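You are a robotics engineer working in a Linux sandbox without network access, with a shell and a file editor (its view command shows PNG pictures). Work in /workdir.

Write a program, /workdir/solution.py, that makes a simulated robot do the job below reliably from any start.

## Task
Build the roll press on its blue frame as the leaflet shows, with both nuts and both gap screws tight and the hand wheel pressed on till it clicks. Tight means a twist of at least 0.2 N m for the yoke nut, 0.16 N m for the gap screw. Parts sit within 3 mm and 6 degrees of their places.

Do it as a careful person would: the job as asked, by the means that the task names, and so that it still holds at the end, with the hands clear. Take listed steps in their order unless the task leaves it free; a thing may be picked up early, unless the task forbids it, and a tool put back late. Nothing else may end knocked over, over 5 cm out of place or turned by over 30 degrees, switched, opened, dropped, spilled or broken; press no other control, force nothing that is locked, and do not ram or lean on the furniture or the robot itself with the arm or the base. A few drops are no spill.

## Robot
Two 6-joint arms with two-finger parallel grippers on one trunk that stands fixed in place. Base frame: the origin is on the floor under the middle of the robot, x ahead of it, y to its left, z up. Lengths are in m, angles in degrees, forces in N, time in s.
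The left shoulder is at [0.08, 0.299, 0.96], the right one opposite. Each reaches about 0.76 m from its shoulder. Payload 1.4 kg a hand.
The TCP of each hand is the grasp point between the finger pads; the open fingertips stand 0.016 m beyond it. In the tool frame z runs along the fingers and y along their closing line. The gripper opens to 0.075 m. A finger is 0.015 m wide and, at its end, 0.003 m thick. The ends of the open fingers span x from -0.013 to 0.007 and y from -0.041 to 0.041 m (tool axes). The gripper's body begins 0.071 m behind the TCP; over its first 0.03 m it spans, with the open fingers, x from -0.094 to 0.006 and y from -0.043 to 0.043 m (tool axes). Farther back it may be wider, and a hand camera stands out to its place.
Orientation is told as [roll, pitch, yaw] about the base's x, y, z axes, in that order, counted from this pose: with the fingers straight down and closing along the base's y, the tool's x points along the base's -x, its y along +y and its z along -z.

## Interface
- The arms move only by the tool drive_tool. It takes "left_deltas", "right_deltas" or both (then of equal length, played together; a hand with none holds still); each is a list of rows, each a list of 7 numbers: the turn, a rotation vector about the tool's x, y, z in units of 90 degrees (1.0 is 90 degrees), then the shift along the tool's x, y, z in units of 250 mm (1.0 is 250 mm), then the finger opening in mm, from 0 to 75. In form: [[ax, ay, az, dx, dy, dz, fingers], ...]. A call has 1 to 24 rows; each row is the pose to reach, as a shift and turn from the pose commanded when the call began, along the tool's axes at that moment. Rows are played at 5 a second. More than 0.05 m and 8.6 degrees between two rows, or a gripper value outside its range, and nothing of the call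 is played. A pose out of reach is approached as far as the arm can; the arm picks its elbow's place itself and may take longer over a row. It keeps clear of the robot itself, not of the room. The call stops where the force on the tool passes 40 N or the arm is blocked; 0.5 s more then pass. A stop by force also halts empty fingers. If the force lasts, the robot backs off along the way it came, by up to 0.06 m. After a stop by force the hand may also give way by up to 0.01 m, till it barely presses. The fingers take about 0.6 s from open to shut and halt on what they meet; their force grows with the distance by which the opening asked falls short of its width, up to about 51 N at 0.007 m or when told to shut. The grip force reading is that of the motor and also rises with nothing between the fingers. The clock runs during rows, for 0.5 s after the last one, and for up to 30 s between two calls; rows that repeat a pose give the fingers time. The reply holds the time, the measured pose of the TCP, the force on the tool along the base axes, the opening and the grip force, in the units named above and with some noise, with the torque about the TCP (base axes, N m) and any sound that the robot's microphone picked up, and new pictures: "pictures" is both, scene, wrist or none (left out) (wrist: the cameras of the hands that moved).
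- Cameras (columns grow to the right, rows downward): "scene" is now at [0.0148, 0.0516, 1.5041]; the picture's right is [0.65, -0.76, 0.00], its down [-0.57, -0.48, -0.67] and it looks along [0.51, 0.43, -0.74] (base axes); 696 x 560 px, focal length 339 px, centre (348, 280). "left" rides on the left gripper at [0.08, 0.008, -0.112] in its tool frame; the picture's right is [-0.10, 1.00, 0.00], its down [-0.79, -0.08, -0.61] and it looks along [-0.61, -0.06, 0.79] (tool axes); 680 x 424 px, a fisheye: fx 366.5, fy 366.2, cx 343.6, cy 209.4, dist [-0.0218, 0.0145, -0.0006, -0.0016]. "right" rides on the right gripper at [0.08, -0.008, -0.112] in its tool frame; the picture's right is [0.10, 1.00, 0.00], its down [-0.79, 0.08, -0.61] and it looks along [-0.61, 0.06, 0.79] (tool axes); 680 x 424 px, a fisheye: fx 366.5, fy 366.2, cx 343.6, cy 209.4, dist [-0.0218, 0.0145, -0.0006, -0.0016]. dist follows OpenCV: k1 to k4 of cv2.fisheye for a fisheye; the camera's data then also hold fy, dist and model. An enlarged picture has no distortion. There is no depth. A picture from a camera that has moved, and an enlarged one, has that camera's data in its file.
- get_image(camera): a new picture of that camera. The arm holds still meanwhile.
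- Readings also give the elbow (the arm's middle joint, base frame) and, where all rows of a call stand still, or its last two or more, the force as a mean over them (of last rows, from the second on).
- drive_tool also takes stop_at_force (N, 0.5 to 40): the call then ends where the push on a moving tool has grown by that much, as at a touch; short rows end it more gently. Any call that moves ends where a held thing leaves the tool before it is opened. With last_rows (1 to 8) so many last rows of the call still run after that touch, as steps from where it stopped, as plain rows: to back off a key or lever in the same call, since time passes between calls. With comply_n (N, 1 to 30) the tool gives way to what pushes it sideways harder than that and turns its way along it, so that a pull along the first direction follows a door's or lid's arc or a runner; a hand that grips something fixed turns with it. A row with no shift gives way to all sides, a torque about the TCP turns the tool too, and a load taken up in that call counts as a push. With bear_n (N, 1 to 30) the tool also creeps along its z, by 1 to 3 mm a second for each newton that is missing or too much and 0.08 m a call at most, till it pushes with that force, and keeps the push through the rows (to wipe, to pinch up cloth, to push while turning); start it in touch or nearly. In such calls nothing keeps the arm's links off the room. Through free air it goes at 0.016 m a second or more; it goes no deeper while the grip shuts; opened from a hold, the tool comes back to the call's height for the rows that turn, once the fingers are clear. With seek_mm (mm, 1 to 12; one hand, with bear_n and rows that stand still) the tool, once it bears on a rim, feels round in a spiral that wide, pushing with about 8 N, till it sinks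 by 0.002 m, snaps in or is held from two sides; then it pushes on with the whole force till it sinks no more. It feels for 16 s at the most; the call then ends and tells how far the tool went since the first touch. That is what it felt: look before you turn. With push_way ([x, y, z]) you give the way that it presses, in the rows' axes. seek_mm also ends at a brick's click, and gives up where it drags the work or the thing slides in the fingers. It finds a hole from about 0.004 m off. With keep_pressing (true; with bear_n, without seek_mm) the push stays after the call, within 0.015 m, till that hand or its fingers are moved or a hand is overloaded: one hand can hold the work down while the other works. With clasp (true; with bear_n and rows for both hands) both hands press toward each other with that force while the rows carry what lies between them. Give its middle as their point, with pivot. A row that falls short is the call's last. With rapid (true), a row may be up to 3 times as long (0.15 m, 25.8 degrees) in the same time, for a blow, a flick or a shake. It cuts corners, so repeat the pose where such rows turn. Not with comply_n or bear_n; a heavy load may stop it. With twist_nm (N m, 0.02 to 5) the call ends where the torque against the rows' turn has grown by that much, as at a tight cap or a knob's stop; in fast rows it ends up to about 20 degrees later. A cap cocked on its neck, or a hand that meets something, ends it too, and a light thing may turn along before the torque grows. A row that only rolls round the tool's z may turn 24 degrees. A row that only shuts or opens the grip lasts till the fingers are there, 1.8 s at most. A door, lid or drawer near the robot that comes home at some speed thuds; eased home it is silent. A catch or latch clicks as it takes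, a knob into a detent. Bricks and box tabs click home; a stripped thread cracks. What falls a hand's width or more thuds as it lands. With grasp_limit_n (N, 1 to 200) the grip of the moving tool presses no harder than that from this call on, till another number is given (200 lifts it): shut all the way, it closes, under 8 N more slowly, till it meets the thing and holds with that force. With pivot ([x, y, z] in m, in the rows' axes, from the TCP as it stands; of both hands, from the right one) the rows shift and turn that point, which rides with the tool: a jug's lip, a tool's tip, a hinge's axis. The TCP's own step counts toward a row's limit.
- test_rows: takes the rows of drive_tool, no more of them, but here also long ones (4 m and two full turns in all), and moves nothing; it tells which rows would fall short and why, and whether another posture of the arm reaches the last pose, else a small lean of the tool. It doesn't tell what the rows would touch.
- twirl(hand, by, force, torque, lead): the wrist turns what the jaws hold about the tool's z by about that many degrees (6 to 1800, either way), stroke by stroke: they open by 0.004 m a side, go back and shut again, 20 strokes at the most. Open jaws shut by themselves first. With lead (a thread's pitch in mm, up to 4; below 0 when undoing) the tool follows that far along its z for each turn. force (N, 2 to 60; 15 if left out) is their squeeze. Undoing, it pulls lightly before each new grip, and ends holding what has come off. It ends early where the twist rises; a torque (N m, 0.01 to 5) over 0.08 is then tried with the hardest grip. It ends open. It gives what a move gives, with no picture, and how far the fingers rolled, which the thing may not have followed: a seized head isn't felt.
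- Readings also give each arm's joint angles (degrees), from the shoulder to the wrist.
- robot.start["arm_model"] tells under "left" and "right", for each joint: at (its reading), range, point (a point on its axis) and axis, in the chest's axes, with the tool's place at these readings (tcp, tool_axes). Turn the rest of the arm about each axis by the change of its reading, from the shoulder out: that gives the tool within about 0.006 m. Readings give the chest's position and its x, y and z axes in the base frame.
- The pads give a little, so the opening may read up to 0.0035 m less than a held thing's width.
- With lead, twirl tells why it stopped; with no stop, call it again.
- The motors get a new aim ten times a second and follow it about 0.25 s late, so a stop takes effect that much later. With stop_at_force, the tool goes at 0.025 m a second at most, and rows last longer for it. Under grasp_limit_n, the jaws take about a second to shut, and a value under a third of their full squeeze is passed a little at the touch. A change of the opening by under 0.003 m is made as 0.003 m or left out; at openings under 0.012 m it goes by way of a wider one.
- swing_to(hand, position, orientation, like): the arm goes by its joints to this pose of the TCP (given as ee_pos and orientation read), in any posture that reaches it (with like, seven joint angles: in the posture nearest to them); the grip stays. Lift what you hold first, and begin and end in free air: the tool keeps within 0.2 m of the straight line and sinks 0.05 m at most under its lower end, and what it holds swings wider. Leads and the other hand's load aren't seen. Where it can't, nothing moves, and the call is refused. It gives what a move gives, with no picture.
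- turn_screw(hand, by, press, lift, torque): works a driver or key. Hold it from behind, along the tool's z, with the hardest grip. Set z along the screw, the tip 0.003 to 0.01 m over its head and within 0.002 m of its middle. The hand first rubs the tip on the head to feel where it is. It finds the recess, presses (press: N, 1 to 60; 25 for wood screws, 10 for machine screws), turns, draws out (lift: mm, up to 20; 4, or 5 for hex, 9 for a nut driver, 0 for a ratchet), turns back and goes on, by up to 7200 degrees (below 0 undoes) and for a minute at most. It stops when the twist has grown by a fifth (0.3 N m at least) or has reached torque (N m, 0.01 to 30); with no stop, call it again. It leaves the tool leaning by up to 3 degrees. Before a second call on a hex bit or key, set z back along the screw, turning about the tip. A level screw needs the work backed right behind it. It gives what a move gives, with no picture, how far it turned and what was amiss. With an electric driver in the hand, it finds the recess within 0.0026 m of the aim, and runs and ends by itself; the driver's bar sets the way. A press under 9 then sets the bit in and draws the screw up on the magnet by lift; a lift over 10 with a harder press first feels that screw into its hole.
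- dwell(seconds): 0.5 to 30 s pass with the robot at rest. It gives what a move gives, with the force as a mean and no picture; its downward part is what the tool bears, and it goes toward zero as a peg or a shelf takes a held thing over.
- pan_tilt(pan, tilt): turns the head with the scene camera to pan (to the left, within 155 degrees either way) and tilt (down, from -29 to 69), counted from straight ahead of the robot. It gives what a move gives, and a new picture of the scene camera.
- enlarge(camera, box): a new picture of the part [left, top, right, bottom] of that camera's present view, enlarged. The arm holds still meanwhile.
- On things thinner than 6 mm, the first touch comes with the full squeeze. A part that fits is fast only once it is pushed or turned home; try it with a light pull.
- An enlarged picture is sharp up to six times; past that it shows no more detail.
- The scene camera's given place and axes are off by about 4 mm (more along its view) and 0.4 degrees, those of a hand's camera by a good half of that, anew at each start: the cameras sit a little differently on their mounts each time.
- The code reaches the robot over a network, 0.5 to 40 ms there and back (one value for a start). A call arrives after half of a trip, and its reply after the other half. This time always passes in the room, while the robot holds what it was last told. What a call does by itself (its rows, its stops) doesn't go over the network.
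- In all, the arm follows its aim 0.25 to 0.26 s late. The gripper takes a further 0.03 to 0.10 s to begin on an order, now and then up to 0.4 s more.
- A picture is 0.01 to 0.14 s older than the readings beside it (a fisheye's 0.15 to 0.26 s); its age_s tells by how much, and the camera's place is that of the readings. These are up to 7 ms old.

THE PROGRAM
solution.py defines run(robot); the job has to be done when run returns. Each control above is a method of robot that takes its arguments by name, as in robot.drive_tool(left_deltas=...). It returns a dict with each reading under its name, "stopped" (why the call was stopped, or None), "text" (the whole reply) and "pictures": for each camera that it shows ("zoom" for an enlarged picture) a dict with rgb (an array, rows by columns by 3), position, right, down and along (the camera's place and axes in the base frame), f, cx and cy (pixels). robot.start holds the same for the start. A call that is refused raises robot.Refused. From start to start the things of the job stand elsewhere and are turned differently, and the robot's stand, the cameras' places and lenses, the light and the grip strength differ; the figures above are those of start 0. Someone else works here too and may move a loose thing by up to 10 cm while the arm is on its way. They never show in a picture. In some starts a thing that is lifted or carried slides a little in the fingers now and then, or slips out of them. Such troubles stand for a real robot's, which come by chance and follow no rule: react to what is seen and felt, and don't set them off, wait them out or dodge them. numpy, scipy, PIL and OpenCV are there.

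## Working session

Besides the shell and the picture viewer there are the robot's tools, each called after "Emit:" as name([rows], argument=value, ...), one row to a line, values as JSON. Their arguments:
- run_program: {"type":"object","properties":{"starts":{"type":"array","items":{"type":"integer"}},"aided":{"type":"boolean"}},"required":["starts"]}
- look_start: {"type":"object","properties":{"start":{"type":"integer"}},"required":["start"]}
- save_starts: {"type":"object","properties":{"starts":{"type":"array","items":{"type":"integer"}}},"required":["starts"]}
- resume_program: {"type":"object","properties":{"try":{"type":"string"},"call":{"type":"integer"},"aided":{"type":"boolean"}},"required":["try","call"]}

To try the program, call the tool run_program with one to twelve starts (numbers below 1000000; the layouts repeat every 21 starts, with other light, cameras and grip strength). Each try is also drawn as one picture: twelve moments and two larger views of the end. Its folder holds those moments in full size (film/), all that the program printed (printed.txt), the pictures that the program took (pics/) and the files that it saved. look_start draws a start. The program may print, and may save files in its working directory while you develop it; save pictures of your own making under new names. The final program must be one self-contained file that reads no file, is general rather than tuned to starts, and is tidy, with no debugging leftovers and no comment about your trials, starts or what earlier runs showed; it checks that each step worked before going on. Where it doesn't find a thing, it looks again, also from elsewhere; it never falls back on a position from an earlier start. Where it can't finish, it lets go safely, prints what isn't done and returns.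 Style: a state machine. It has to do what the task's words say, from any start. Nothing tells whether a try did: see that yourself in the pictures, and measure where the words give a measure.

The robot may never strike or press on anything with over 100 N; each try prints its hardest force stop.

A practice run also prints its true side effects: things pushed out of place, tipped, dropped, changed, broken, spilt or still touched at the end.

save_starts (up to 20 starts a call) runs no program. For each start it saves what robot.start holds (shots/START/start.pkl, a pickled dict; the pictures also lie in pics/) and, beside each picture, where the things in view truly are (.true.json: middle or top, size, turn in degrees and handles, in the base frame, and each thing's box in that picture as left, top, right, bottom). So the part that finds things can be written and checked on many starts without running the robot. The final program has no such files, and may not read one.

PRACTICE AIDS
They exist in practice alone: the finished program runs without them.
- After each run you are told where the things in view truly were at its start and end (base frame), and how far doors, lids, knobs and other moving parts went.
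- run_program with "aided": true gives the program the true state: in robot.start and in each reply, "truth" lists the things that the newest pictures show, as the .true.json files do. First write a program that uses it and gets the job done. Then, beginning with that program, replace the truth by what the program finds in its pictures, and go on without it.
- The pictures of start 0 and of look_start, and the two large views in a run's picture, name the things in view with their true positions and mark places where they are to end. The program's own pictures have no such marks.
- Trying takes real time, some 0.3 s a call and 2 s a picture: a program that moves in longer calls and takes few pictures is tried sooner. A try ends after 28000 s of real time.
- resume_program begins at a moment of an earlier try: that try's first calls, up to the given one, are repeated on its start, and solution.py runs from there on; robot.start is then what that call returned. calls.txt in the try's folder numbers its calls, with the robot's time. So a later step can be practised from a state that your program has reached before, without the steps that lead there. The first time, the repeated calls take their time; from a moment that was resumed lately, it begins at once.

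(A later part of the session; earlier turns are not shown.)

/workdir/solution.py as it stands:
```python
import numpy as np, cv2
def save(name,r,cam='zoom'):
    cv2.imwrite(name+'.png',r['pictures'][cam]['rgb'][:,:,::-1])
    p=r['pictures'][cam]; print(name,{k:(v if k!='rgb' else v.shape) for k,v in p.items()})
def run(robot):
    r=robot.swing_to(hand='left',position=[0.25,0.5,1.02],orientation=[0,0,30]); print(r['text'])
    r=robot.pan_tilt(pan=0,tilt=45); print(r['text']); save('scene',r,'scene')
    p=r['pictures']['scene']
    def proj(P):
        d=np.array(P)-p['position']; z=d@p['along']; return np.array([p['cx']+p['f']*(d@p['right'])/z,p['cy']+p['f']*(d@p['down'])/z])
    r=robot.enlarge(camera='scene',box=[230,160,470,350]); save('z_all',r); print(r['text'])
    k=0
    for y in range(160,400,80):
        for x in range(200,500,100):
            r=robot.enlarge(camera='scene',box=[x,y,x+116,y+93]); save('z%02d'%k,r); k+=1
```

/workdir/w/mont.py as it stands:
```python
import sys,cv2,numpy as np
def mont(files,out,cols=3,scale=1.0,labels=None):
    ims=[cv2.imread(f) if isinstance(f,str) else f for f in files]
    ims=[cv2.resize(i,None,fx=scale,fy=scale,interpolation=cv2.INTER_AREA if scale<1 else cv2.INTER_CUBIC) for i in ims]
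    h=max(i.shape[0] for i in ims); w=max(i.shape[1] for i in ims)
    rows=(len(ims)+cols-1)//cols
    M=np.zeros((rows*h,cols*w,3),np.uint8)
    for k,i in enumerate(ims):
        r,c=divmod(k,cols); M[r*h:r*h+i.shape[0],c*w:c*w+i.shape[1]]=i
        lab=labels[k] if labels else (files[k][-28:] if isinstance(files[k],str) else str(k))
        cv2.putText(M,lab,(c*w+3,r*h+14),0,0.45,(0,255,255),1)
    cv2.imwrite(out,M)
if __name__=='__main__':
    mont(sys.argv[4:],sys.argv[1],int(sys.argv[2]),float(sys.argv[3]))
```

```bash
cd /workdir; ls runs runs/003_start1 runs/003_start1/pics runs/003_start1/film; head -c 2500 runs/003_start1/printed.txt; cat runs/003_start1/calls.txt | cut -c1-200
```

```text
runs:
003_start1

runs/003_start1:
calls.txt
film
film.png
pics
printed.txt
scene.png
solution.py
z00.png
z01.png
z02.png
z03.png
z04.png
z05.png
z06.png
z07.png
z08.png
z_all.png

runs/003_start1/film:
00_0s.png
01_0s.png
02_0s.png
03_3s.png
04_3s.png
05_3s.png
06_3s.png
07_3s.png
08_3s.png
09_3s.png
10_3s.png
11_3s.png

runs/003_start1/pics:
000_left.json
000_left.png
000_right.json
000_right.png
000_scene.json
000_scene.png
002_scene.json
002_scene.png
003_zoom.json
003_zoom.png
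004_zoom.json
004_zoom.png
005_zoom.json
005_zoom.png
006_zoom.json
006_zoom.png
007_zoom.json
007_zoom.png
008_zoom.json
008_zoom.png
009_zoom.json
009_zoom.png
010_zoom.json
010_zoom.png
011_zoom.json
011_zoom.png
012_zoom.json
012_zoom.png
t: 1.7
left_ee_pos: [0.2533, 0.5015, 1.0125]
left_orientation: [0.0, 0.4, 31.8]
left_ft_force: [0.7, 0.5, -1.2]
left_ft_torque: [-0.03, -0.04, 0.02]
left_grip_width: 0.0749
left_finger_force: 0.1
left_joint angles: [-44.2, 11.8, 0.0, 84.2, 84.4, 90.1, -12.4]
left_elbow: [0.113, 0.352, 1.218]
right_ee_pos: [0.2381, -0.4908, 1.0097]
right_orientation: [-0.1, 0.1, -0.5]
right_ft_force: [-0.7, 0.2, -0.1]
right_ft_torque: [-0.02, -0.03, -0.02]
right_grip_width: 0.0749
right_finger_force: 0.0
right_joint angles: [-40.7, 4.9, 0.0, 92.8, 82.3, 90.1, -40.1]
right_elbow: [0.0919, -0.328, 1.223]
chest position: [0.0, 0.0, 0.96]
chest axes: [[1.0, 0.0001, 0.0], [-0.0001, 1.0, 0.0], [0.0, 0.0, 1.0]]
head pan, tilt: [-3.5, 52.7]
t: 2.8
left_ee_pos: [0.252, 0.5021, 1.0128]
left_orientation: [-0.1, 0.6, 30.7]
left_ft_force: [0.6, 0.5, -1.2]
left_ft_torque: [0.01, 0.02, 0.06]
left_grip_width: 0.0749
left_finger_force: 0.0
left_joint angles: [-44.3, 11.8, 0.0, 84.2, 84.6, 90.1, -13.6]
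left_elbow: [0.113, 0.352, 1.218]
right_ee_pos: [0.2381, -0.4909, 1.0097]
right_orientation: [-0.1, 0.1, -0.5]
right_ft_force: [0.3, -0.1, -0.3]
right_ft_torque: [0.0, 0.04, -0.05]
right_grip_width: 0.0749
right_finger_force: 0.0
right_joint angles: [-40.7, 4.9, 0.0, 92.8, 82.3, 90.1, -40.1]
right_elbow: [0.0919, -0.328, 1.223]
chest position: [0.0, 0.0, 0.96]
chest axes: [[1.0, 0.0, 0.0], [0.0, 1.0, 0.0], [0.0, 0.0, 1.0]]
head pan, tilt: [-0.1, 45.1]
scene {'position': array([ 3.6000e-02, -1.0000e-04,  1.5079e+00]), 'right': array([-0.0012, -1.    ,  0.    ]), 'down': array([-0.7088,  0.0009, -0.7054]), 'along': array([ 0.7054, -0.0008, -0.7088]), 'f': 303.3, 'cx': 348.0, 'cy': 280.0, 'age_s': 0.046, 'rgb': (560, 696, 3)}
z_all {'position': array([ 3.6000e-02, -1.0000e-04,  1.5079e+00]), 'right': array([-0.0012, -1.    ,  0.    ]), 'down': array([-0.7088,  0.0008, -0.7054]), 'along': array([ 0.7054, -0.0008, -0.7088]), 'f': 879.7, 'cx': 342.2, 'cy': 352.5, 'age_s': 0.039, 'rgb': (560, 696, 3)}
2.90 times; it has an f, cx and cy of its own
z00 {'position': array([ 3.6000e-02, -1.0000e-04,  1.5079e+00]), 'right': array([-0.0012, -1.    ,  0.    ]), 'down': array([-0.7088,  0.0008, -0.7054]), 'along': array([ 0.7054, -0.0008, -0.7088]), 'f': 1820.0, 'cx': 888.0, 'cy': 721.0, 'age_s': 0.023, 'rgb': (560, 696, 3)}
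z01 {'position': array([ 3.6000e-02, -1.0000e-04,  1.5079e+00]), 'right': array([-0.0012, -1.    ,  0.    ]), 'down': array([-0.7088,  0.0008, -0.7054]), 'along': array([ 0.7054, -0.00081 1.7 s swing_to
2 2.8 s pan_tilt
3 2.9 s enlarge
4 2.9 s enlarge
5 3.0 s enlarge
6 3.0 s enlarge
7 3.1 s enlarge
8 3.1 s enlarge
9 3.2 s enlarge
10 3.2 s enlarge
11 3.3 s enlarge
12 3.3 s enlarge
```

View /workdir/runs/003_start1/z_all.png

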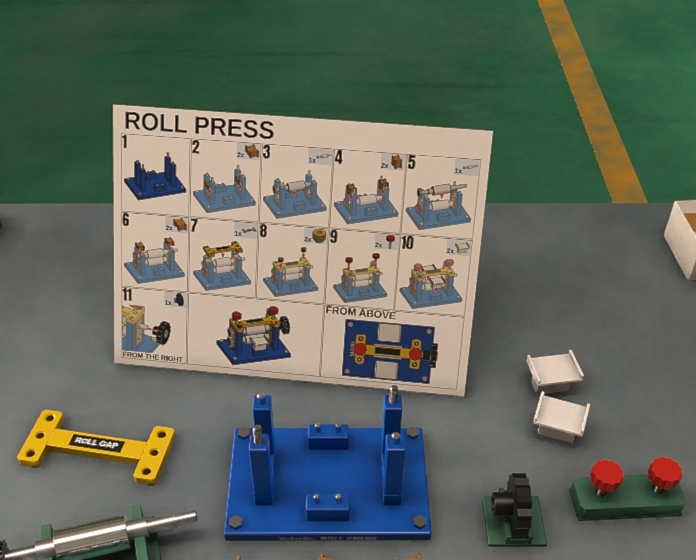

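```bash
cd /workdir; cat > w/lib0.py <<'E'
import numpy as np, cv2, pickle
from scipy.spatial.transform import Rotation as Rot
R0=np.diag([-1.,1,-1])
def rpy2R(o): return Rot.from_euler('xyz',o,degrees=True).as_matrix()@R0
def R2rpy(R): return Rot.from_matrix(R@R0).as_euler('xyz',degrees=True)
def save(name,r,cam='zoom'):
    cv2.imwrite(name+'.png',r['pictures'][cam]['rgb'][:,:,::-1])
    p=r['pictures'][cam]; pickle.dump({k:v for k,v in p.items() if k!='rgb'},open(name+'.pkl','wb'))
def proj(p,P):
    d=np.array(P)-p['position']; c=np.array([d@p['right'],d@p['down'],d@p['along']])
    if 'dist' in p:
        r=np.hypot(c[0],c[1]); th=np.arctan2(r,c[2]); k=p['dist']; td=th*(1+k[0]*th**2+k[1]*th**4+k[2]*th**6+k[3]*th**8)
        return np.array([p['cx']+p['f']*td*c[0]/r,p['cy']+p['fy']*td*c[1]/r])
    return np.array([p['cx']+p['f']*c[0]/c[2],p['cy']+p['f']*c[1]/c[2]])
E
cat w/lib0.py > solution.py; cat >> solution.py <<'E'
def run(robot):
    r=robot.swing_to(hand='left',position=[0.55,0.0,0.98],orientation=[0,-30,0]); print(r['left_ee_pos'],r['left_orientation'],r['left_joint angles'])
    r=robot.dwell(seconds=1)
    r=robot.get_image(camera='left'); save('l0',r,'left')
    r=robot.swing_to(hand='left',position=[0.66,0.0,0.96],orientation=[0,-35,0]); print(r['left_ee_pos'],r['left_orientation'],r['left_joint angles'])
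    r=robot.dwell(seconds=1)
    r=robot.get_image(camera='left'); save('l1',r,'left')
    r=robot.swing_to(hand='left',position=[0.58,0.0,1.1],orientation=[0,-70,0]); print(r['left_ee_pos'],r['left_orientation'],r['left_joint angles'])
    r=robot.dwell(seconds=1)
    r=robot.get_image(camera='left'); save('l2',r,'left')
    r=robot.swing_to(hand='left',position=[0.68,0.0,1.05],orientation=[0,-80,0]); print(r['left_ee_pos'],r['left_orientation'],r['left_joint angles'])
    r=robot.dwell(seconds=1)
    r=robot.get_image(camera='left'); save('l3',r,'left')
E
```

```text
(no output)
```

Emit:
run_program(starts=[1], aided=true)

```text
start 1: the program crashed; ended at 0 s after 1 calls; force stops 0; side effects: none; picture: runs/004_start1/film.png
truly, at the start (base frame, m): lower roll middle [0.434, 0.224, 0.771], turned 15.0 degrees; long-ended upper roll middle [0.506, 0.233, 0.771], turned 15.0 degrees; press yoke middle [0.638, 0.264, 0.746], turned -101.0 degrees; half bearing middle [0.472, 0.091, 0.749], turned -104.0 degrees; double bearing middle [0.465, -0.071, 0.757], turned -78.0 degrees; half bearing middle [0.394, -0.081, 0.749], turned -93.0 degrees; feed table middle [0.732, -0.252, 0.758], turned -81.0 degrees; half bearing middle [0.475, 0.01, 0.749], turned -109.0 degrees; double bearing middle [0.397, -0.028, 0.757], turned -98.0 degrees; half bearing middle [0.456, -0.202, 0.749], turned -96.0 degrees; feed table middle [0.663, -0.248, 0.758], turned -111.0 degrees; yoke nut middle [0.391, -0.188, 0.749], turned -104.0 degrees; gap screw middle [0.565, -0.272, 0.77], turned -87.0 degrees; yoke nut middle [0.427, -0.329, 0.749], turned -60.0 degrees; gap screw middle [0.568, -0.332, 0.77], turned -87.0 degrees; hand wheel middle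 [0.54, -0.173, 0.776], turned -1.0 degrees
truly, at the end (base frame, m): lower roll middle [0.434, 0.224, 0.771], turned 15.0 degrees; long-ended upper roll middle [0.506, 0.233, 0.771], turned 15.0 degrees; press yoke middle [0.638, 0.264, 0.746], turned -101.0 degrees; half bearing middle [0.472, 0.091, 0.749], turned -104.0 degrees; double bearing middle [0.465, -0.071, 0.757], turned -78.0 degrees; half bearing middle [0.394, -0.081, 0.749], turned -93.0 degrees; feed table middle [0.732, -0.252, 0.758], turned -81.0 degrees; half bearing middle [0.475, 0.01, 0.749], turned -109.0 degrees; double bearing middle [0.397, -0.028, 0.757], turned -98.0 degrees; half bearing middle [0.456, -0.202, 0.749], turned -96.0 degrees; feed table middle [0.663, -0.248, 0.758], turned -111.0 degrees; yoke nut middle [0.391, -0.188, 0.749], turned -104.0 degrees; gap screw middle [0.565, -0.272, 0.77], turned -87.0 degrees; yoke nut middle [0.427, -0.329, 0.749], turned -60.0 degrees; gap screw middle [0.568, -0.332, 0.77], turned -87.0 degrees; hand wheel middle [0.54, -0.173, 0.776], turned -1.0 degrees
Traceback (most recent call last):
  File "solution.py", line 16, in run
    r=robot.swing_to(hand='left',position=[0.55,0.0,0.98],orientation=[0,-30,0]); print(r['left_ee_pos'],r['left_orientation'],r['left_joint angles'])
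Refused: it found no way there; nothing moved
```

```bash
cd /workdir; cat > w/k0.py <<'E'
import pickle,json,os,numpy as np
from scipy.spatial.transform import Rotation as Rot
np.set_printoptions(precision=4,suppress=True,linewidth=160)
for s in [0,1,8,9]:
  d=pickle.load(open(f'shots/{s}/start.pkl','rb'))
  for h in ['left','right']:
    m=d['arm_model'][h]
    # bring to reference config
    ref=np.array([0,0,0,90,0,90,0.])
    pts=np.array(m['point']);ax=np.array(m['axis']);tcp=np.array(m['tcp']);T=np.array(m['tool_axes']).T
    dq=np.radians(ref-np.array(m['at']))
    for i in range(7):
        if i==2: continue
        R=Rot.from_rotvec(ax[i]/np.linalg.norm(ax[i])*dq[i]).as_matrix(); p=pts[i].copy()
        for j in range(i+1,7): pts[j]=p+R@(pts[j]-p); ax[j]=R@ax[j]
        tcp=p+R@(tcp-p);T=R@T
    if s<2: print(s,h);print(np.c_[pts,ax]);print(tcp,T.ravel())
    else: print(s,h,tcp)
E
python3 w/k0.py; python3 - <<'E'
import json,os,numpy as np
for s in range(23):
    T={}
    f=f'/workdir/shots/{s}/pics/000_scene.true.json'
    if not os.path.exists(f): continue
    seen=[]
    for c in ['scene','left','right']:
        for t in json.load(open(f.replace('scene',c)))['things']:
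            if t['centre'] not in [x['centre'] for x in seen]: seen.append(t)
    out=[]
    for t in sorted(seen,key=lambda t:t['name']):
        c=np.array(t['centre'][:2]); dl=np.linalg.norm(c-[.06,.3]); dr=np.linalg.norm(c-[.06,-.3])
        n=''.join(w[0] for w in t['name'].split())+('u' if t['tilt']==180 else '')
        out.append('%s %s%.2f'%(n,'L' if dl<dr else 'R',min(dl,dr)))
    print(s,' '.join(out))
E
```

```text
0 left
[[ 0.06    0.3    -0.0409  0.      0.     -1.    ]
 [ 0.08    0.3     0.      0.      1.      0.    ]
 [ 0.08    0.3     0.      0.      0.      0.    ]
 [ 0.08    0.2999  0.264   0.      1.      0.    ]
 [ 0.325   0.3     0.3241  0.      1.     -0.    ]
 [ 0.399   0.3     0.3635 -0.      0.      1.    ]
 [ 0.4343  0.3     0.3241 -1.      0.0001 -0.    ]]
[0.5654 0.2999 0.2801] [-0.      0.0001  1.     -0.0001  1.     -0.0001 -1.     -0.0001  0.    ]
0 right
[[ 0.06   -0.3    -0.0409  0.      0.      1.    ]
 [ 0.08   -0.3     0.     -0.0001  1.      0.    ]
 [ 0.08   -0.3     0.      0.      0.      0.    ]
 [ 0.08   -0.2999  0.264  -0.0001  1.      0.    ]
 [ 0.325  -0.3     0.3239 -0.0001  1.      0.    ]
 [ 0.399  -0.3     0.3635 -0.0001  0.     -1.    ]
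 [ 0.4343 -0.3     0.3239  1.      0.0001 -0.0002]]
[ 0.5652 -0.2999  0.28  ] [-0.0002 -0.0002  1.      0.0001  1.      0.0001 -1.      0.     -0.0002]
1 left
[[ 0.06    0.3    -0.0409  0.      0.     -1.    ]
 [ 0.08    0.3     0.      0.0001  1.      0.    ]
 [ 0.08    0.3     0.      0.      0.      0.    ]
 [ 0.08    0.2999  0.264   0.0001  1.      0.    ]
 [ 0.325   0.3     0.324   0.0001  1.     -0.    ]
 [ 0.399   0.3     0.3634  0.     -0.      1.    ]
 [ 0.4343  0.2999  0.324  -1.      0.0001  0.    ]]
[0.5653 0.3    0.28  ] [-0.      0.0002  1.     -0.      1.     -0.0001 -1.     -0.     -0.    ]
1 right
[[ 0.06   -0.3    -0.0409  0.      0.      1.    ]
 [ 0.08   -0.2999 -0.     -0.      1.0001  0.    ]
 [ 0.08   -0.2999 -0.      0.      0.      0.    ]
 [ 0.08   -0.3     0.264  -0.      1.0001  0.    ]
 [ 0.325  -0.2999  0.324  -0.      1.0001  0.    ]
 [ 0.399  -0.3     0.3635  0.      0.     -1.0001]
 [ 0.4343 -0.3     0.324   1.     -0.      0.    ]]
[ 0.5653 -0.3     0.28  ] [-0.      0.      1.     -0.0001  1.     -0.     -1.     -0.0001  0.    ]
8 left [0.5654 0.3001 0.28  ]
8 right [ 0.5654 -0.3     0.2801]
9 left [0.5654 0.3    0.28  ]
9 right [ 0.5654 -0.3     0.28  ]
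0 db L0.29 db L0.35 ft L0.53 ft L0.64 gs L0.62 gs L0.67 hb L0.17 hbu L0.42 hb L0.24 hbu L0.52 hw L0.47 lur L0.28 lr L0.21 py L0.44 yn L0.59 yn L0.52
1 db R0.47 db R0.43 ft R0.67 ft R0.61 gs R0.51 gs R0.51 hb L0.46 hbu R0.40 hb L0.51 hbu R0.41 hw R0.50 lur L0.45 lr L0.38 py L0.58 yn R0.35 yn R0.37
2 db R0.42 db R0.38 ft R0.62 ft R0.62 gs R0.51 gs R0.51 hb L0.45 hbu R0.36 hb R0.47 hbu R0.40 hw R0.47 lur L0.44 lr L0.37 py L0.54 yn R0.56 yn R0.34
3 db R0.42 db R0.38 ft R0.60 ft R0.68 gs R0.51 gs R0.52 hb L0.42 hbu R0.41 hb L0.43 hbu R0.39 hw R0.52 lur L0.45 lr L0.38 py L0.64 yn R0.50 yn R0.45
4 db R0.44 db R0.41 ft R0.66 ft R0.54 gs R0.53 gs R0.54 hb L0.41 hbu R0.38 hb L0.49 hbu R0.37 hw R0.47 lur L0.46 lr L0.38 py L0.66 yn R0.39 yn R0.49
5 db R0.45 db R0.40 ft R0.68 ft R0.73 gs R0.53 gs R0.51 hb L0.44 hbu R0.35 hb L0.49 hbu R0.37 hw R0.50 lur L0.46 lr L0.39 py L0.68 yn R0.41 yn R0.45
7 db R0.49 db R0.45 ft R0.62 ft R0.67 gs R0.52 gs R0.51 hb L0.41 hbu R0.35 hb L0.46 hbu R0.39 hw R0.51 lur L0.43 lr L0.36 py L0.66 yn R0.42 yn R0.40
8 db L0.27 db L0.33 ft L0.62 ft L0.65 gs L0.61 gs L0.67 hb L0.30 hbu L0.39 hb L0.22 hbu L0.48 hw L0.50 lur L0.26 lr L0.20 py L0.45 yn L0.49 yn L0.55
10 db R0.46 db R0.37 ft R0.61 ft R0.66 gs R0.53 gs R0.53 hb L0.39 hbu R0.39 hb L0.45 hbu R0.37 hw R0.48 lur L0.48 lr L0.41 py L0.59 yn R0.40 yn R0.47
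13 db R0.49 db R0.43 ft R0.68 ft R0.57 gs R0.53 gs R0.52 hb L0.38 hbu R0.38 hb L0.42 hbu R0.39 hw R0.48 lur L0.47 lr L0.40 py L0.59 yn R0.49 yn R0.39
15 db R0.50 db R0.45 ft R0.58 ft R0.56 gs R0.52 gs R0.53 hb L0.46 hbu R0.37 hb L0.46 hbu R0.33 hw R0.48 lur L0.42 lr L0.35 py L0.58 yn R0.36 yn R0.44
16 db R0.42 db R0.39 ft R0.67 ft R0.51 gs R0.53 gs R0.53 hb L0.45 hbu R0.36 hb R0.48 hbu R0.39 hw R0.46 lur L0.43 lr L0.35 py L0.58 yn R0.35 yn R0.45
17 db R0.47 db R0.39 ft R0.63 ft R0.59 gs R0.51 gs R0.51 hb L0.47 hbu R0.38 hb R0.49 hbu R0.40 hw R0.51 lur L0.44 lr L0.37 py L0.61 yn R0.45 yn R0.41
19 db R0.40 db R0.43 ft R0.64 ft R0.61 gs R0.50 gs R0.51 hb L0.47 hbu R0.37 hb R0.45 hbu R0.35 hw R0.54 lur L0.46 lr L0.39 py L0.61 yn R0.47 yn R0.41
21 db L0.29 db L0.35 ft L0.53 ft L0.64 gs L0.62 gs L0.67 hb L0.17 hbu L0.42 hb L0.24 hbu L0.52 hw L0.47 lur L0.28 lr L0.21 py L0.44 yn L0.59 yn L0.52
22 db R0.47 db R0.43 ft R0.67 ft R0.61 gs R0.51 gs R0.51 hb L0.46 hbu R0.40 hb L0.51 hbu R0.41 hw R0.50 lur L0.45 lr L0.38 py L0.58 yn R0.35 yn R0.37
```

```bash
cd /workdir; cat > w/kin.py <<'E'
import numpy as np
from scipy.spatial.transform import Rotation as Rot
R0=np.diag([-1.,1,-1])
def rx(a): c,s=np.cos(a),np.sin(a); return np.array([[1,0,0],[0,c,-s],[0,s,c]])
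def ry(a): c,s=np.cos(a),np.sin(a); return np.array([[c,0,s],[0,1,0],[-s,0,c]])
def rz(a): c,s=np.cos(a),np.sin(a); return np.array([[c,-s,0],[s,c,0],[0,0,1]])
RREF=np.array([[0,0,1],[0,1,0],[-1,0,0.]])
SIDE={'left':1,'right':-1}
LIM=np.array([[-148,173],[-88,118],[2,175],[-88,88],[2,178],[-118,118.]])
L1=0.264; L2=np.hypot(.245,.06); A2=np.arctan2(.06,.245)
def fk(hand,q):
    s=SIDE[hand]; q=np.radians([q[i] for i in ([0,1,3,4,5,6] if len(q)==7 else range(6))])
    R=rz(-s*q[0]); p=np.array([.06,.3*s,.96])+R@[.02,0,0]
    R=R@ry(q[1]); p=p+R@[0,0,.264]
    R=R@ry(q[2]-np.pi/2); p=p+R@[.245,0,.06]
    R=R@ry(q[3]); p=p+R@[.074,0,0]
    R=R@rz(s*(q[4]-np.pi/2))@rx(-s*q[5]); p=p+R@[.1663,0,-.044]
    return p,R@RREF
def ik(hand,p,R):
    s=SIDE[hand]; W=np.asarray(p)-R@[.044,0,.1663]-[.06,.3*s,.96]
    a=np.arctan2(W[1],W[0]); M=rz(a).T@R@RREF.T
    b=np.arcsin(np.clip(M[1,0],-1,1)); phi=np.arctan2(-M[2,0],M[0,0]); c=np.arctan2(-M[1,2],M[1,1])
    u=np.hypot(W[0],W[1])-.02-.074*np.cos(phi); v=W[2]+.074*np.sin(phi); d=np.hypot(u,v)
    k=(L1*L1+L2*L2-d*d)/(2*L1*L2)
    if abs(k)>1: return None,d
    inner=np.arccos(k); q2=np.arctan2(u,v)-np.arccos(np.clip((L1*L1+d*d-L2*L2)/(2*L1*d),-1,1))
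    q4=np.pi-inner+A2
    q5=phi-q2-(q4-np.pi/2)
    return np.degrees([-s*a,q2,q4,q5,np.pi/2+s*b,-s*c]),d
def margin(q): return -999 if q is None else min((q-LIM[:,0]).min(),(LIM[:,1]-q).min())
def rpy2R(o): return Rot.from_euler('xyz',o,degrees=True).as_matrix()@R0
def R2rpy(R): return Rot.from_matrix(R@R0).as_euler('xyz',degrees=True)
E
cd w; python3 - <<'E'
from kin import *
np.set_printoptions(precision=3,suppress=True,linewidth=160)
print(fk('left',[-44.2, 11.8, 0.0, 84.2, 84.4, 90.1, -12.4])[0], R2rpy(fk('left',[-44.2, 11.8, 0.0, 84.2, 84.4, 90.1, -12.4])[1]))
print(ik('left',[0.2533, 0.5015, 1.0125],rpy2R([0,.4,31.8])))
print(ik('right',[0.39, -0.3043, 0.8834],rpy2R([-0.6, 1.5, 0.5])))
print(ik('right',[0.2381, -0.4908, 1.0097],rpy2R([-.1,.1,-.5])))
print(ik('left',[0.55,0,.98],rpy2R([0,-30,0])))
for z in [.76,.8,.85,.9,.95]:
  row=[]
  for tilt in [0,10,20,30,40,50,60,70,80,90]:
    rs=[r for r in np.arange(.1,.9,.002) if (lambda q,d: margin(q)>1 and d<0.510)(*ik('left',[.06+r,.3,z],rpy2R([0,-tilt,0])))]
    row.append('%d:%.2f-%.3f'%(tilt,min(rs),max(rs)))
  print(z,' '.join(row))
E
```

```text
[0.253 0.502 1.013] [ 0.012  0.412 31.8  ]
(array([-44.2  ,  11.744,  84.268,  84.379,  90.086, -12.399]), np.float64(0.4216198348346505))
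(array([-0.324, 26.764, 93.88 , 60.846, 90.621, -0.823]), np.float64(0.3951889155129925))
(array([-40.642,   4.845,  92.802,  82.365,  90.141, -40.142]), np.float64(0.3982955533316709))
(None, np.float64(0.546640292393458))
0.76 0:0.10-0.484 10:0.10-0.526 20:0.14-0.568 30:0.19-0.610 40:0.23-0.650 50:0.27-0.684 60:0.32-0.714 70:0.41-0.734 80:0.51-0.744 90:0.58-0.744
0.8 0:0.10-0.478 10:0.10-0.520 20:0.10-0.564 30:0.16-0.606 40:0.21-0.648 50:0.26-0.684 60:0.30-0.716 70:0.37-0.738 80:0.48-0.752 90:0.57-0.756
0.85 0:0.10-0.468 10:0.10-0.510 20:0.10-0.552 30:0.10-0.596 40:0.11-0.640 50:0.22-0.678 60:0.28-0.712 70:0.32-0.740 80:0.42-0.758 90:0.53-0.766
0.9 0:0.10-0.450 10:0.10-0.492 20:0.10-0.536 30:0.10-0.582 40:0.10-0.626 50:0.14-0.668 60:0.18-0.706 70:0.29-0.736 80:0.34-0.758 90:0.47-0.770
0.95 0:0.10-0.412 10:0.10-0.470 20:0.10-0.514 30:0.10-0.562 40:0.10-0.608 50:0.10-0.652 60:0.16-0.694 70:0.20-0.726 80:0.30-0.752 90:0.34-0.768
```

```bash
cd /workdir; cat w/lib0.py > solution.py; cat >> solution.py <<'E'
def run(robot):
    r=robot.swing_to(hand='left',position=[0.25,0.5,1.02],orientation=[0,0,30])
    r=robot.swing_to(hand='right',position=[0.56,-0.1,0.98],orientation=[0,-35,20]); print(r['right_ee_pos'],r['right_orientation'],r['right_joint angles'])
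    r=robot.dwell(seconds=1)
    r=robot.get_image(camera='right'); save('l0',r,'right')
    r=robot.enlarge(camera='scene',box=[400,100,696,340]); save('zs',r)
    r=robot.swing_to(hand='right',position=[0.63,-0.07,0.93],orientation=[0,-42,20]); print(r['right_ee_pos'],r['right_orientation'],r['right_joint angles'])
    r=robot.dwell(seconds=1)
    r=robot.get_image(camera='right'); save('l1',r,'right')
    r=robot.enlarge(camera='right',box=[240,100,440,225]); save('z1',r)
    r=robot.swing_to(hand='right',position=[0.68,-0.07,1.02],orientation=[0,-65,20]); print(r['right_ee_pos'],r['right_orientation'],r['right_joint angles'])
    r=robot.dwell(seconds=1)
    r=robot.get_image(camera='right'); save('l2',r,'right')
    r=robot.enlarge(camera='right',box=[240,0,640,250]); save('z2',r)
    r=robot.enlarge(camera='scene',box=[330,100,620,330]); save('zs2',r)
E
```

```text
(no output)
```

Emit:
run_program(starts=[1])

```text
start 1: the program ran to its end; ended at 10 s after 14 calls; force stops 0; side effects: none; picture: runs/005_start1/film.png
truly, at the start (base frame, m): lower roll middle [0.434, 0.224, 0.771], turned 15.0 degrees; long-ended upper roll middle [0.506, 0.233, 0.771], turned 15.0 degrees; press yoke middle [0.638, 0.264, 0.746], turned -101.0 degrees; half bearing middle [0.472, 0.091, 0.749], turned -104.0 degrees; double bearing middle [0.465, -0.071, 0.757], turned -78.0 degrees; half bearing middle [0.394, -0.081, 0.749], turned -93.0 degrees; feed table middle [0.732, -0.252, 0.758], turned -81.0 degrees; half bearing middle [0.475, 0.01, 0.749], turned -109.0 degrees; double bearing middle [0.397, -0.028, 0.757], turned -98.0 degrees; half bearing middle [0.456, -0.202, 0.749], turned -96.0 degrees; feed table middle [0.663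, -0.248, 0.758], turned -111.0 degrees; yoke nut middle [0.391, -0.188, 0.749], turned -104.0 degrees; gap screw middle [0.565, -0.272, 0.77], turned -87.0 degrees; yoke nut middle [0.427, -0.329, 0.749], turned -60.0 degrees; gap screw middle [0.568, -0.332, 0.77], turned -87.0 degrees; hand wheel middle [0.54, -0.173, 0.776], turned -1.0 degrees
truly, at the end (base frame, m): lower roll middle [0.434, 0.224, 0.771], turned 15.0 degrees; long-ended upper roll middle [0.506, 0.233, 0.771], turned 15.0 degrees; press yoke middle [0.638, 0.264, 0.746], turned -101.0 degrees; half bearing middle [0.472, 0.091, 0.749], turned -104.0 degrees; double bearing middle [0.465, -0.071, 0.757], turned -78.0 degrees; half bearing middle [0.394, -0.081, 0.749], turned -93.0 degrees; feed table middle [0.732, -0.252, 0.758], turned -81.0 degrees; half bearing middle [0.475, 0.01, 0.749], turned -109.0 degrees; double bearing middle [0.397, -0.028, 0.757], turned -98.0 degrees; half bearing middle [0.456, -0.202, 0.749], turned -96.0 degrees; feed table middle [0.663, -0.248, 0.758], turned -111.0 degrees; yoke nut middle [0.391, -0.188, 0.749], turned -104.0 degrees; gap screw middle [0.565, -0.272, 0.77], turned -87.0 degrees; yoke nut middle [0.427, -0.329, 0.749], turned -60.0 degrees; gap screw middle [0.568, -0.332, 0.77], turned -87.0 degrees; hand wheel middle [0.54, -0.173, 0.776], turned -1.0 degrees
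[0.5481, -0.0943, 0.9815] [-0.9, -33.8, 23.2] [23.1, 38.2, 0.0, 56.9, 51.2, 90.8, -0.1]
[0.6143, -0.0733, 0.9139] [0.0, -37.9, 20.8] [22.4, 54.3, 0.0, 45.7, 42.1, 91.1, 1.3]
[0.6731, -0.0702, 0.9903] [0.7, -59.8, 19.0] [20.7, 48.5, 0.0, 52.1, 19.7, 90.8, 0.9]
```

```bash
cd /workdir; python3 w/mont.py w/m1.png 2 1 runs/005_start1/{l1,l2,z2,zs2}.png; python3 -c "
import pickle
for n in ['l1','l2','z1','z2']: print(pickle.load(open('runs/005_start1/%s.pkl'%n,'rb')))"
```

```text
{'position': array([ 0.5012, -0.1234,  0.9611]), 'right': array([-0.4208,  0.905 , -0.0632]), 'down': array([0.1572, 0.1413, 0.9774]), 'along': array([ 0.8935,  0.4013, -0.2016]), 'f': 366.5, 'cx': 343.6, 'cy': 209.4, 'fy': 366.2, 'dist': array([-0.0218,  0.0145, -0.0006, -0.0016]), 'model': 'fisheye', 'age_s': 0.223}
{'position': array([ 0.5542, -0.1206,  0.9853]), 'right': array([-0.3758,  0.9231, -0.0826]), 'down': array([-0.2061,  0.0037,  0.9785]), 'along': array([0.9035, 0.3847, 0.1889]), 'f': 366.5, 'cx': 343.6, 'cy': 209.4, 'fy': 366.2, 'dist': array([-0.0218,  0.0145, -0.0006, -0.0016]), 'model': 'fisheye', 'age_s': 0.211}
{'position': array([ 0.5012, -0.1234,  0.9611]), 'right': array([-0.4207,  0.905 , -0.0632]), 'down': array([0.1571, 0.1413, 0.9774]), 'along': array([ 0.8935,  0.4013, -0.2016]), 'f': 1173.5, 'cx': 352.7, 'cy': 500.8, 'age_s': 0.197}
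{'position': array([ 0.5542, -0.1206,  0.9853]), 'right': array([-0.3758,  0.9231, -0.0826]), 'down': array([-0.2061,  0.0037,  0.9785]), 'along': array([0.9035, 0.3847, 0.1889]), 'f': 424.2, 'cx': 140.5, 'cy': 499.4, 'age_s': 0.218}
```

View /workdir/w/m1.png

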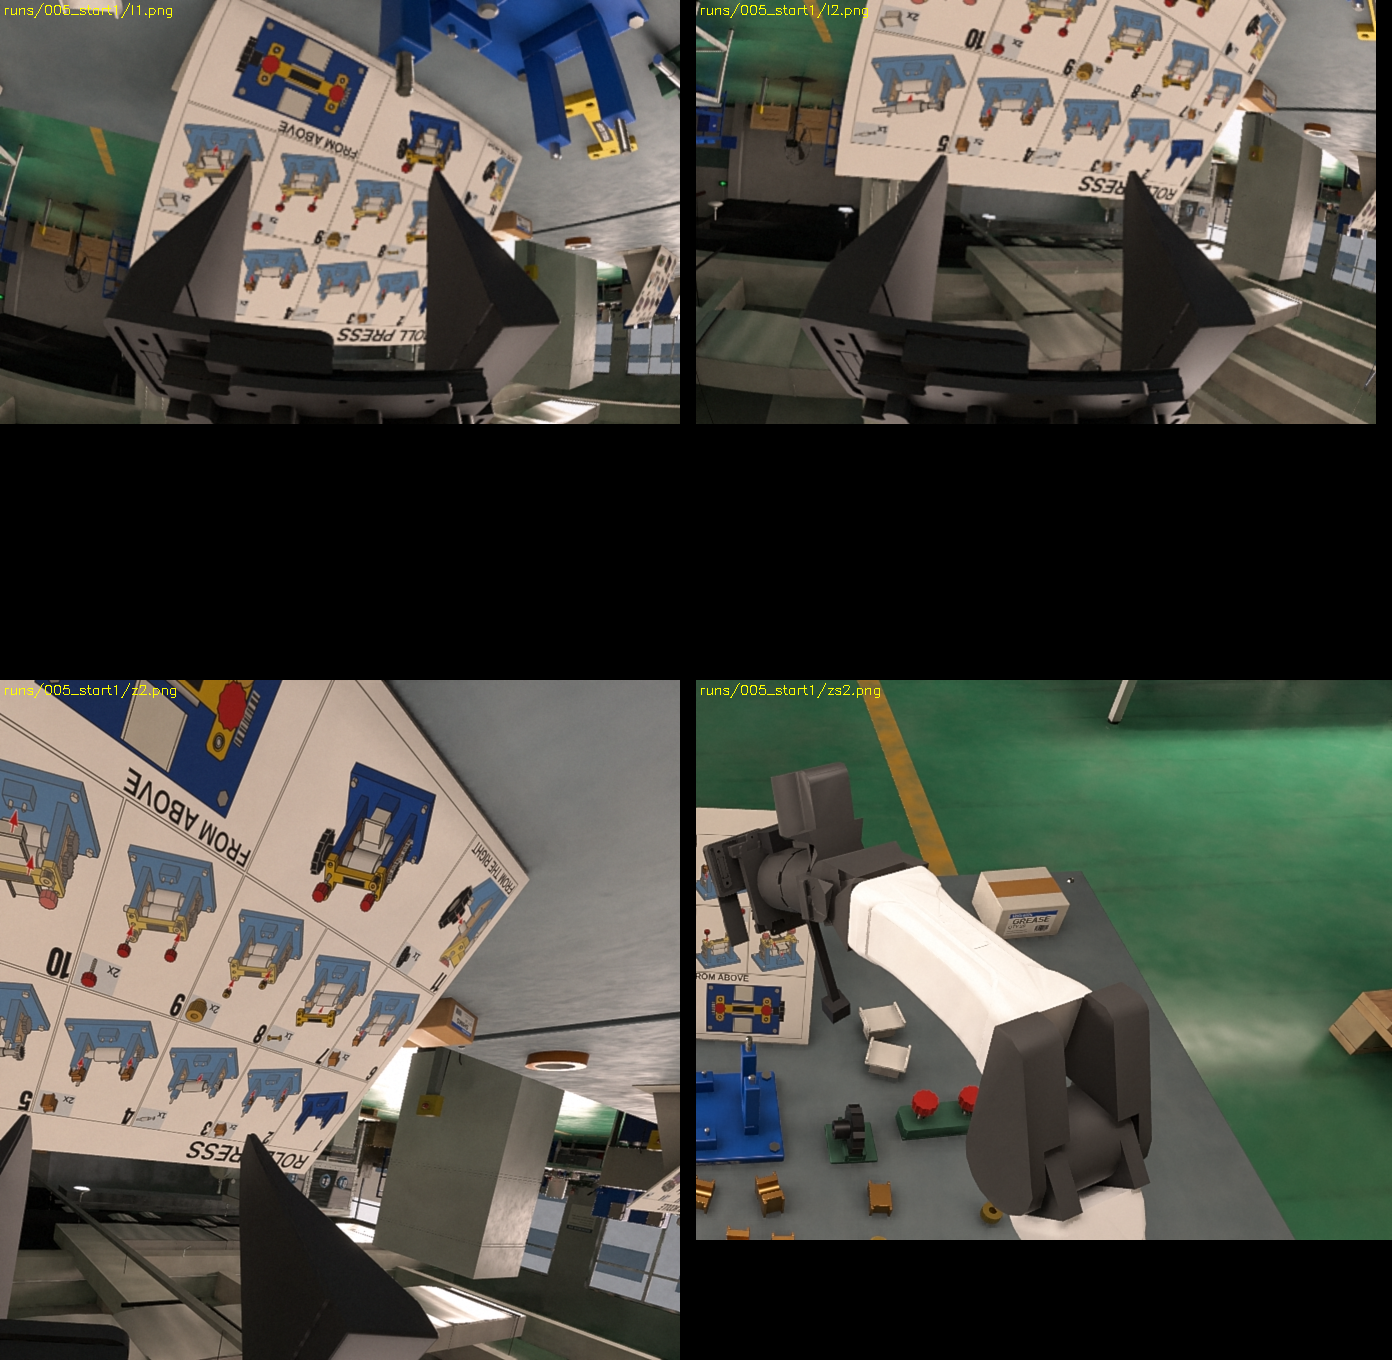

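```bash
cd /workdir; cat w/lib0.py > solution.py; cat >> solution.py <<'E'
def run(robot):
    r=robot.swing_to(hand='left',position=[0.25,0.5,1.02],orientation=[0,0,30])
    r=robot.swing_to(hand='right',position=[0.64,-0.04,1.10],orientation=[0,-55,5])
    r=robot.dwell(seconds=2)
    r=robot.get_image(camera='right'); save('l0',r,'right')
    k=0
    for y in range(0,200,80):
        for x in range(130,560,80):
            r=robot.enlarge(camera='right',box=[x,y,x+95,y+95]); save('t%02d'%k,r); k+=1
E
```

```text
(no output)
```

Emit:
run_program(starts=[1], aided=true)

```text
start 1: the program crashed; ended at 2 s after 2 calls; force stops 0; side effects: none; picture: runs/006_start1/film.png
truly, at the start (base frame, m): lower roll middle [0.434, 0.224, 0.771], turned 15.0 degrees; long-ended upper roll middle [0.506, 0.233, 0.771], turned 15.0 degrees; press yoke middle [0.638, 0.264, 0.746], turned -101.0 degrees; half bearing middle [0.472, 0.091, 0.749], turned -104.0 degrees; double bearing middle [0.465, -0.071, 0.757], turned -78.0 degrees; half bearing middle [0.394, -0.081, 0.749], turned -93.0 degrees; feed table middle [0.732, -0.252, 0.758], turned -81.0 degrees; half bearing middle [0.475, 0.01, 0.749], turned -109.0 degrees; double bearing middle [0.397, -0.028, 0.757], turned -98.0 degrees; half bearing middle [0.456, -0.202, 0.749], turned -96.0 degrees; feed table middle [0.663, -0.248, 0.758], turned -111.0 degrees; yoke nut middle [0.391, -0.188, 0.749], turned -104.0 degrees; gap screw middle [0.565, -0.272, 0.77], turned -87.0 degrees; yoke nut middle [0.427, -0.329, 0.749], turned -60.0 degrees; gap screw middle [0.568, -0.332, 0.77], turned -87.0 degrees; hand wheel middle [0.54, -0.173, 0.776], turned -1.0 degrees
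truly, at the end (base frame, m): lower roll middle [0.434, 0.224, 0.771], turned 15.0 degrees; long-ended upper roll middle [0.506, 0.233, 0.771], turned 15.0 degrees; press yoke middle [0.638, 0.264, 0.746], turned -101.0 degrees; half bearing middle [0.472, 0.091, 0.749], turned -104.0 degrees; double bearing middle [0.465, -0.071, 0.757], turned -78.0 degrees; half bearing middle [0.394, -0.081, 0.749], turned -93.0 degrees; feed table middle [0.732, -0.252, 0.758], turned -81.0 degrees; half bearing middle [0.475, 0.01, 0.749], turned -109.0 degrees; double bearing middle [0.397, -0.028, 0.757], turned -98.0 degrees; half bearing middle [0.456, -0.202, 0.749], turned -96.0 degrees; feed table middle [0.663, -0.248, 0.758], turned -111.0 degrees; yoke nut middle [0.391, -0.188, 0.749], turned -104.0 degrees; gap screw middle [0.565, -0.272, 0.77], turned -87.0 degrees; yoke nut middle [0.427, -0.329, 0.749], turned -60.0 degrees; gap screw middle [0.568, -0.332, 0.77], turned -87.0 degrees; hand wheel middle [0.54, -0.173, 0.776], turned -1.0 degrees
Traceback (most recent call last):
  File "solution.py", line 17, in run
    r=robot.swing_to(hand='right',position=[0.64,-0.04,1.10],orientation=[0,-55,5])
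Refused: it found no way there; nothing moved
```

```bash
cd /workdir; sed -i 's/\[0.64,-0.04,1.10\],orientation=\[0,-55,5\]/[0.60,-0.12,1.06],orientation=[0,-52,12]/' solution.py; cd w; python3 -c "
from kin import *
print(ik('right',[.60,-.12,1.06],rpy2R([0,-52,12])))"
```

```text
(array([19.86745087, 32.85544733, 56.88430487, 38.52342597, 96.19221933,
        4.86265145]), np.float64(0.480133961562267))
```

Emit:
run_program(starts=[1], aided=true)

```text
start 1: the program ran to its end; ended at 7 s after 22 calls; force stops 0; side effects: none; picture: runs/007_start1/film.png
truly, at the start (base frame, m): lower roll middle [0.434, 0.224, 0.771], turned 15.0 degrees; long-ended upper roll middle [0.506, 0.233, 0.771], turned 15.0 degrees; press yoke middle [0.638, 0.264, 0.746], turned -101.0 degrees; half bearing middle [0.472, 0.091, 0.749], turned -104.0 degrees; double bearing middle [0.465, -0.071, 0.757], turned -78.0 degrees; half bearing middle [0.394, -0.081, 0.749], turned -93.0 degrees; feed table middle [0.732, -0.252, 0.758], turned -81.0 degrees; half bearing middle [0.475, 0.01, 0.749], turned -109.0 degrees; double bearing middle [0.397, -0.028, 0.757], turned -98.0 degrees; half bearing middle [0.456, -0.202, 0.749], turned -96.0 degrees; feed table middle [0.663, -0.248, 0.758], turned -111.0 degrees; yoke nut middle [0.391, -0.188, 0.749], turned -104.0 degrees; gap screw middle [0.565, -0.272, 0.77], turned -87.0 degrees; yoke nut middle [0.427, -0.329, 0.749], turned -60.0 degrees; gap screw middle [0.568, -0.332, 0.77], turned -87.0 degrees; hand wheel middle [0.54, -0.173, 0.776], turned -1.0 degrees
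truly, at the end (base frame, m): lower roll middle [0.434, 0.224, 0.771], turned 15.0 degrees; long-ended upper roll middle [0.506, 0.233, 0.771], turned 15.0 degrees; press yoke middle [0.638, 0.264, 0.746], turned -101.0 degrees; half bearing middle [0.472, 0.091, 0.749], turned -104.0 degrees; double bearing middle [0.465, -0.071, 0.757], turned -78.0 degrees; half bearing middle [0.394, -0.081, 0.749], turned -93.0 degrees; feed table middle [0.732, -0.252, 0.758], turned -81.0 degrees; half bearing middle [0.475, 0.01, 0.749], turned -109.0 degrees; double bearing middle [0.397, -0.028, 0.757], turned -98.0 degrees; half bearing middle [0.456, -0.202, 0.749], turned -96.0 degrees; feed table middle [0.663, -0.248, 0.758], turned -111.0 degrees; yoke nut middle [0.391, -0.188, 0.749], turned -104.0 degrees; gap screw middle [0.565, -0.272, 0.77], turned -87.0 degrees; yoke nut middle [0.427, -0.329, 0.749], turned -60.0 degrees; gap screw middle [0.568, -0.332, 0.77], turned -87.0 degrees; hand wheel middle [0.54, -0.173, 0.776], turned -1.0 degrees
```

```bash
cd /workdir; cat > w/stitch.py <<'E'
import sys,cv2,pickle,glob,numpy as np
d=sys.argv[1]
F=1800; W,H=3400,1900; CX,CY=1700,1500
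M=np.zeros((H,W,3),np.uint8)
for f in sorted(glob.glob(d+'/t*.png')):
    im=cv2.imread(f); p=pickle.load(open(f[:-4]+'.pkl','rb'))
    s=F/p['f']; A=np.array([[s,0,CX-s*p['cx']],[0,s,CY-s*p['cy']]])
    w=cv2.warpAffine(im,A,(W,H),flags=cv2.INTER_AREA); m=cv2.warpAffine(np.full(im.shape[:2],255,np.uint8),A,(W,H))==255
    M[m]=w[m]
M=M[::-1,::-1]
cv2.imwrite('w/leaf_full.png',M); cv2.imwrite('w/m1.png',cv2.resize(M,None,fx=.3,fy=.3,interpolation=cv2.INTER_AREA))
E
python3 w/stitch.py runs/007_start1
```

```text
(no output)
```

View /workdir/w/m1.png

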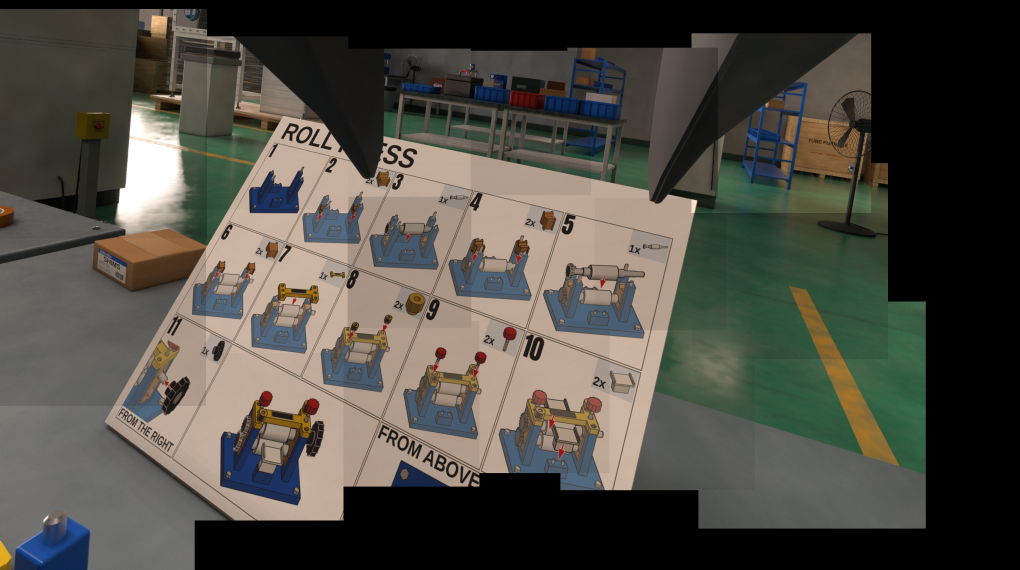

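```bash
cd /workdir; python3 - <<'E'
import cv2,numpy as np
M=cv2.imread('w/leaf_full.png')
src=np.array([[275,141],[674,238],[632,440],[174,313]])/0.3
# grid corners: TL, TR, right of row2 bottom (approx), left of row 3 top
src=np.array([[275,141],[674,238],[606,517],[174,313]])/0.3
dst=np.array([[0,0],[2000,0],[2000,960],[0,960]])+20
Hm=cv2.getPerspectiveTransform(src.astype('f4'),dst.astype('f4'))
L=cv2.warpPerspective(M,Hm,(2040,1480),flags=cv2.INTER_CUBIC)
L=np.clip(L*1.45,0,255).astype('u1')
cv2.imwrite('w/leaf.png',L)
E
```

```text
(no output)
```

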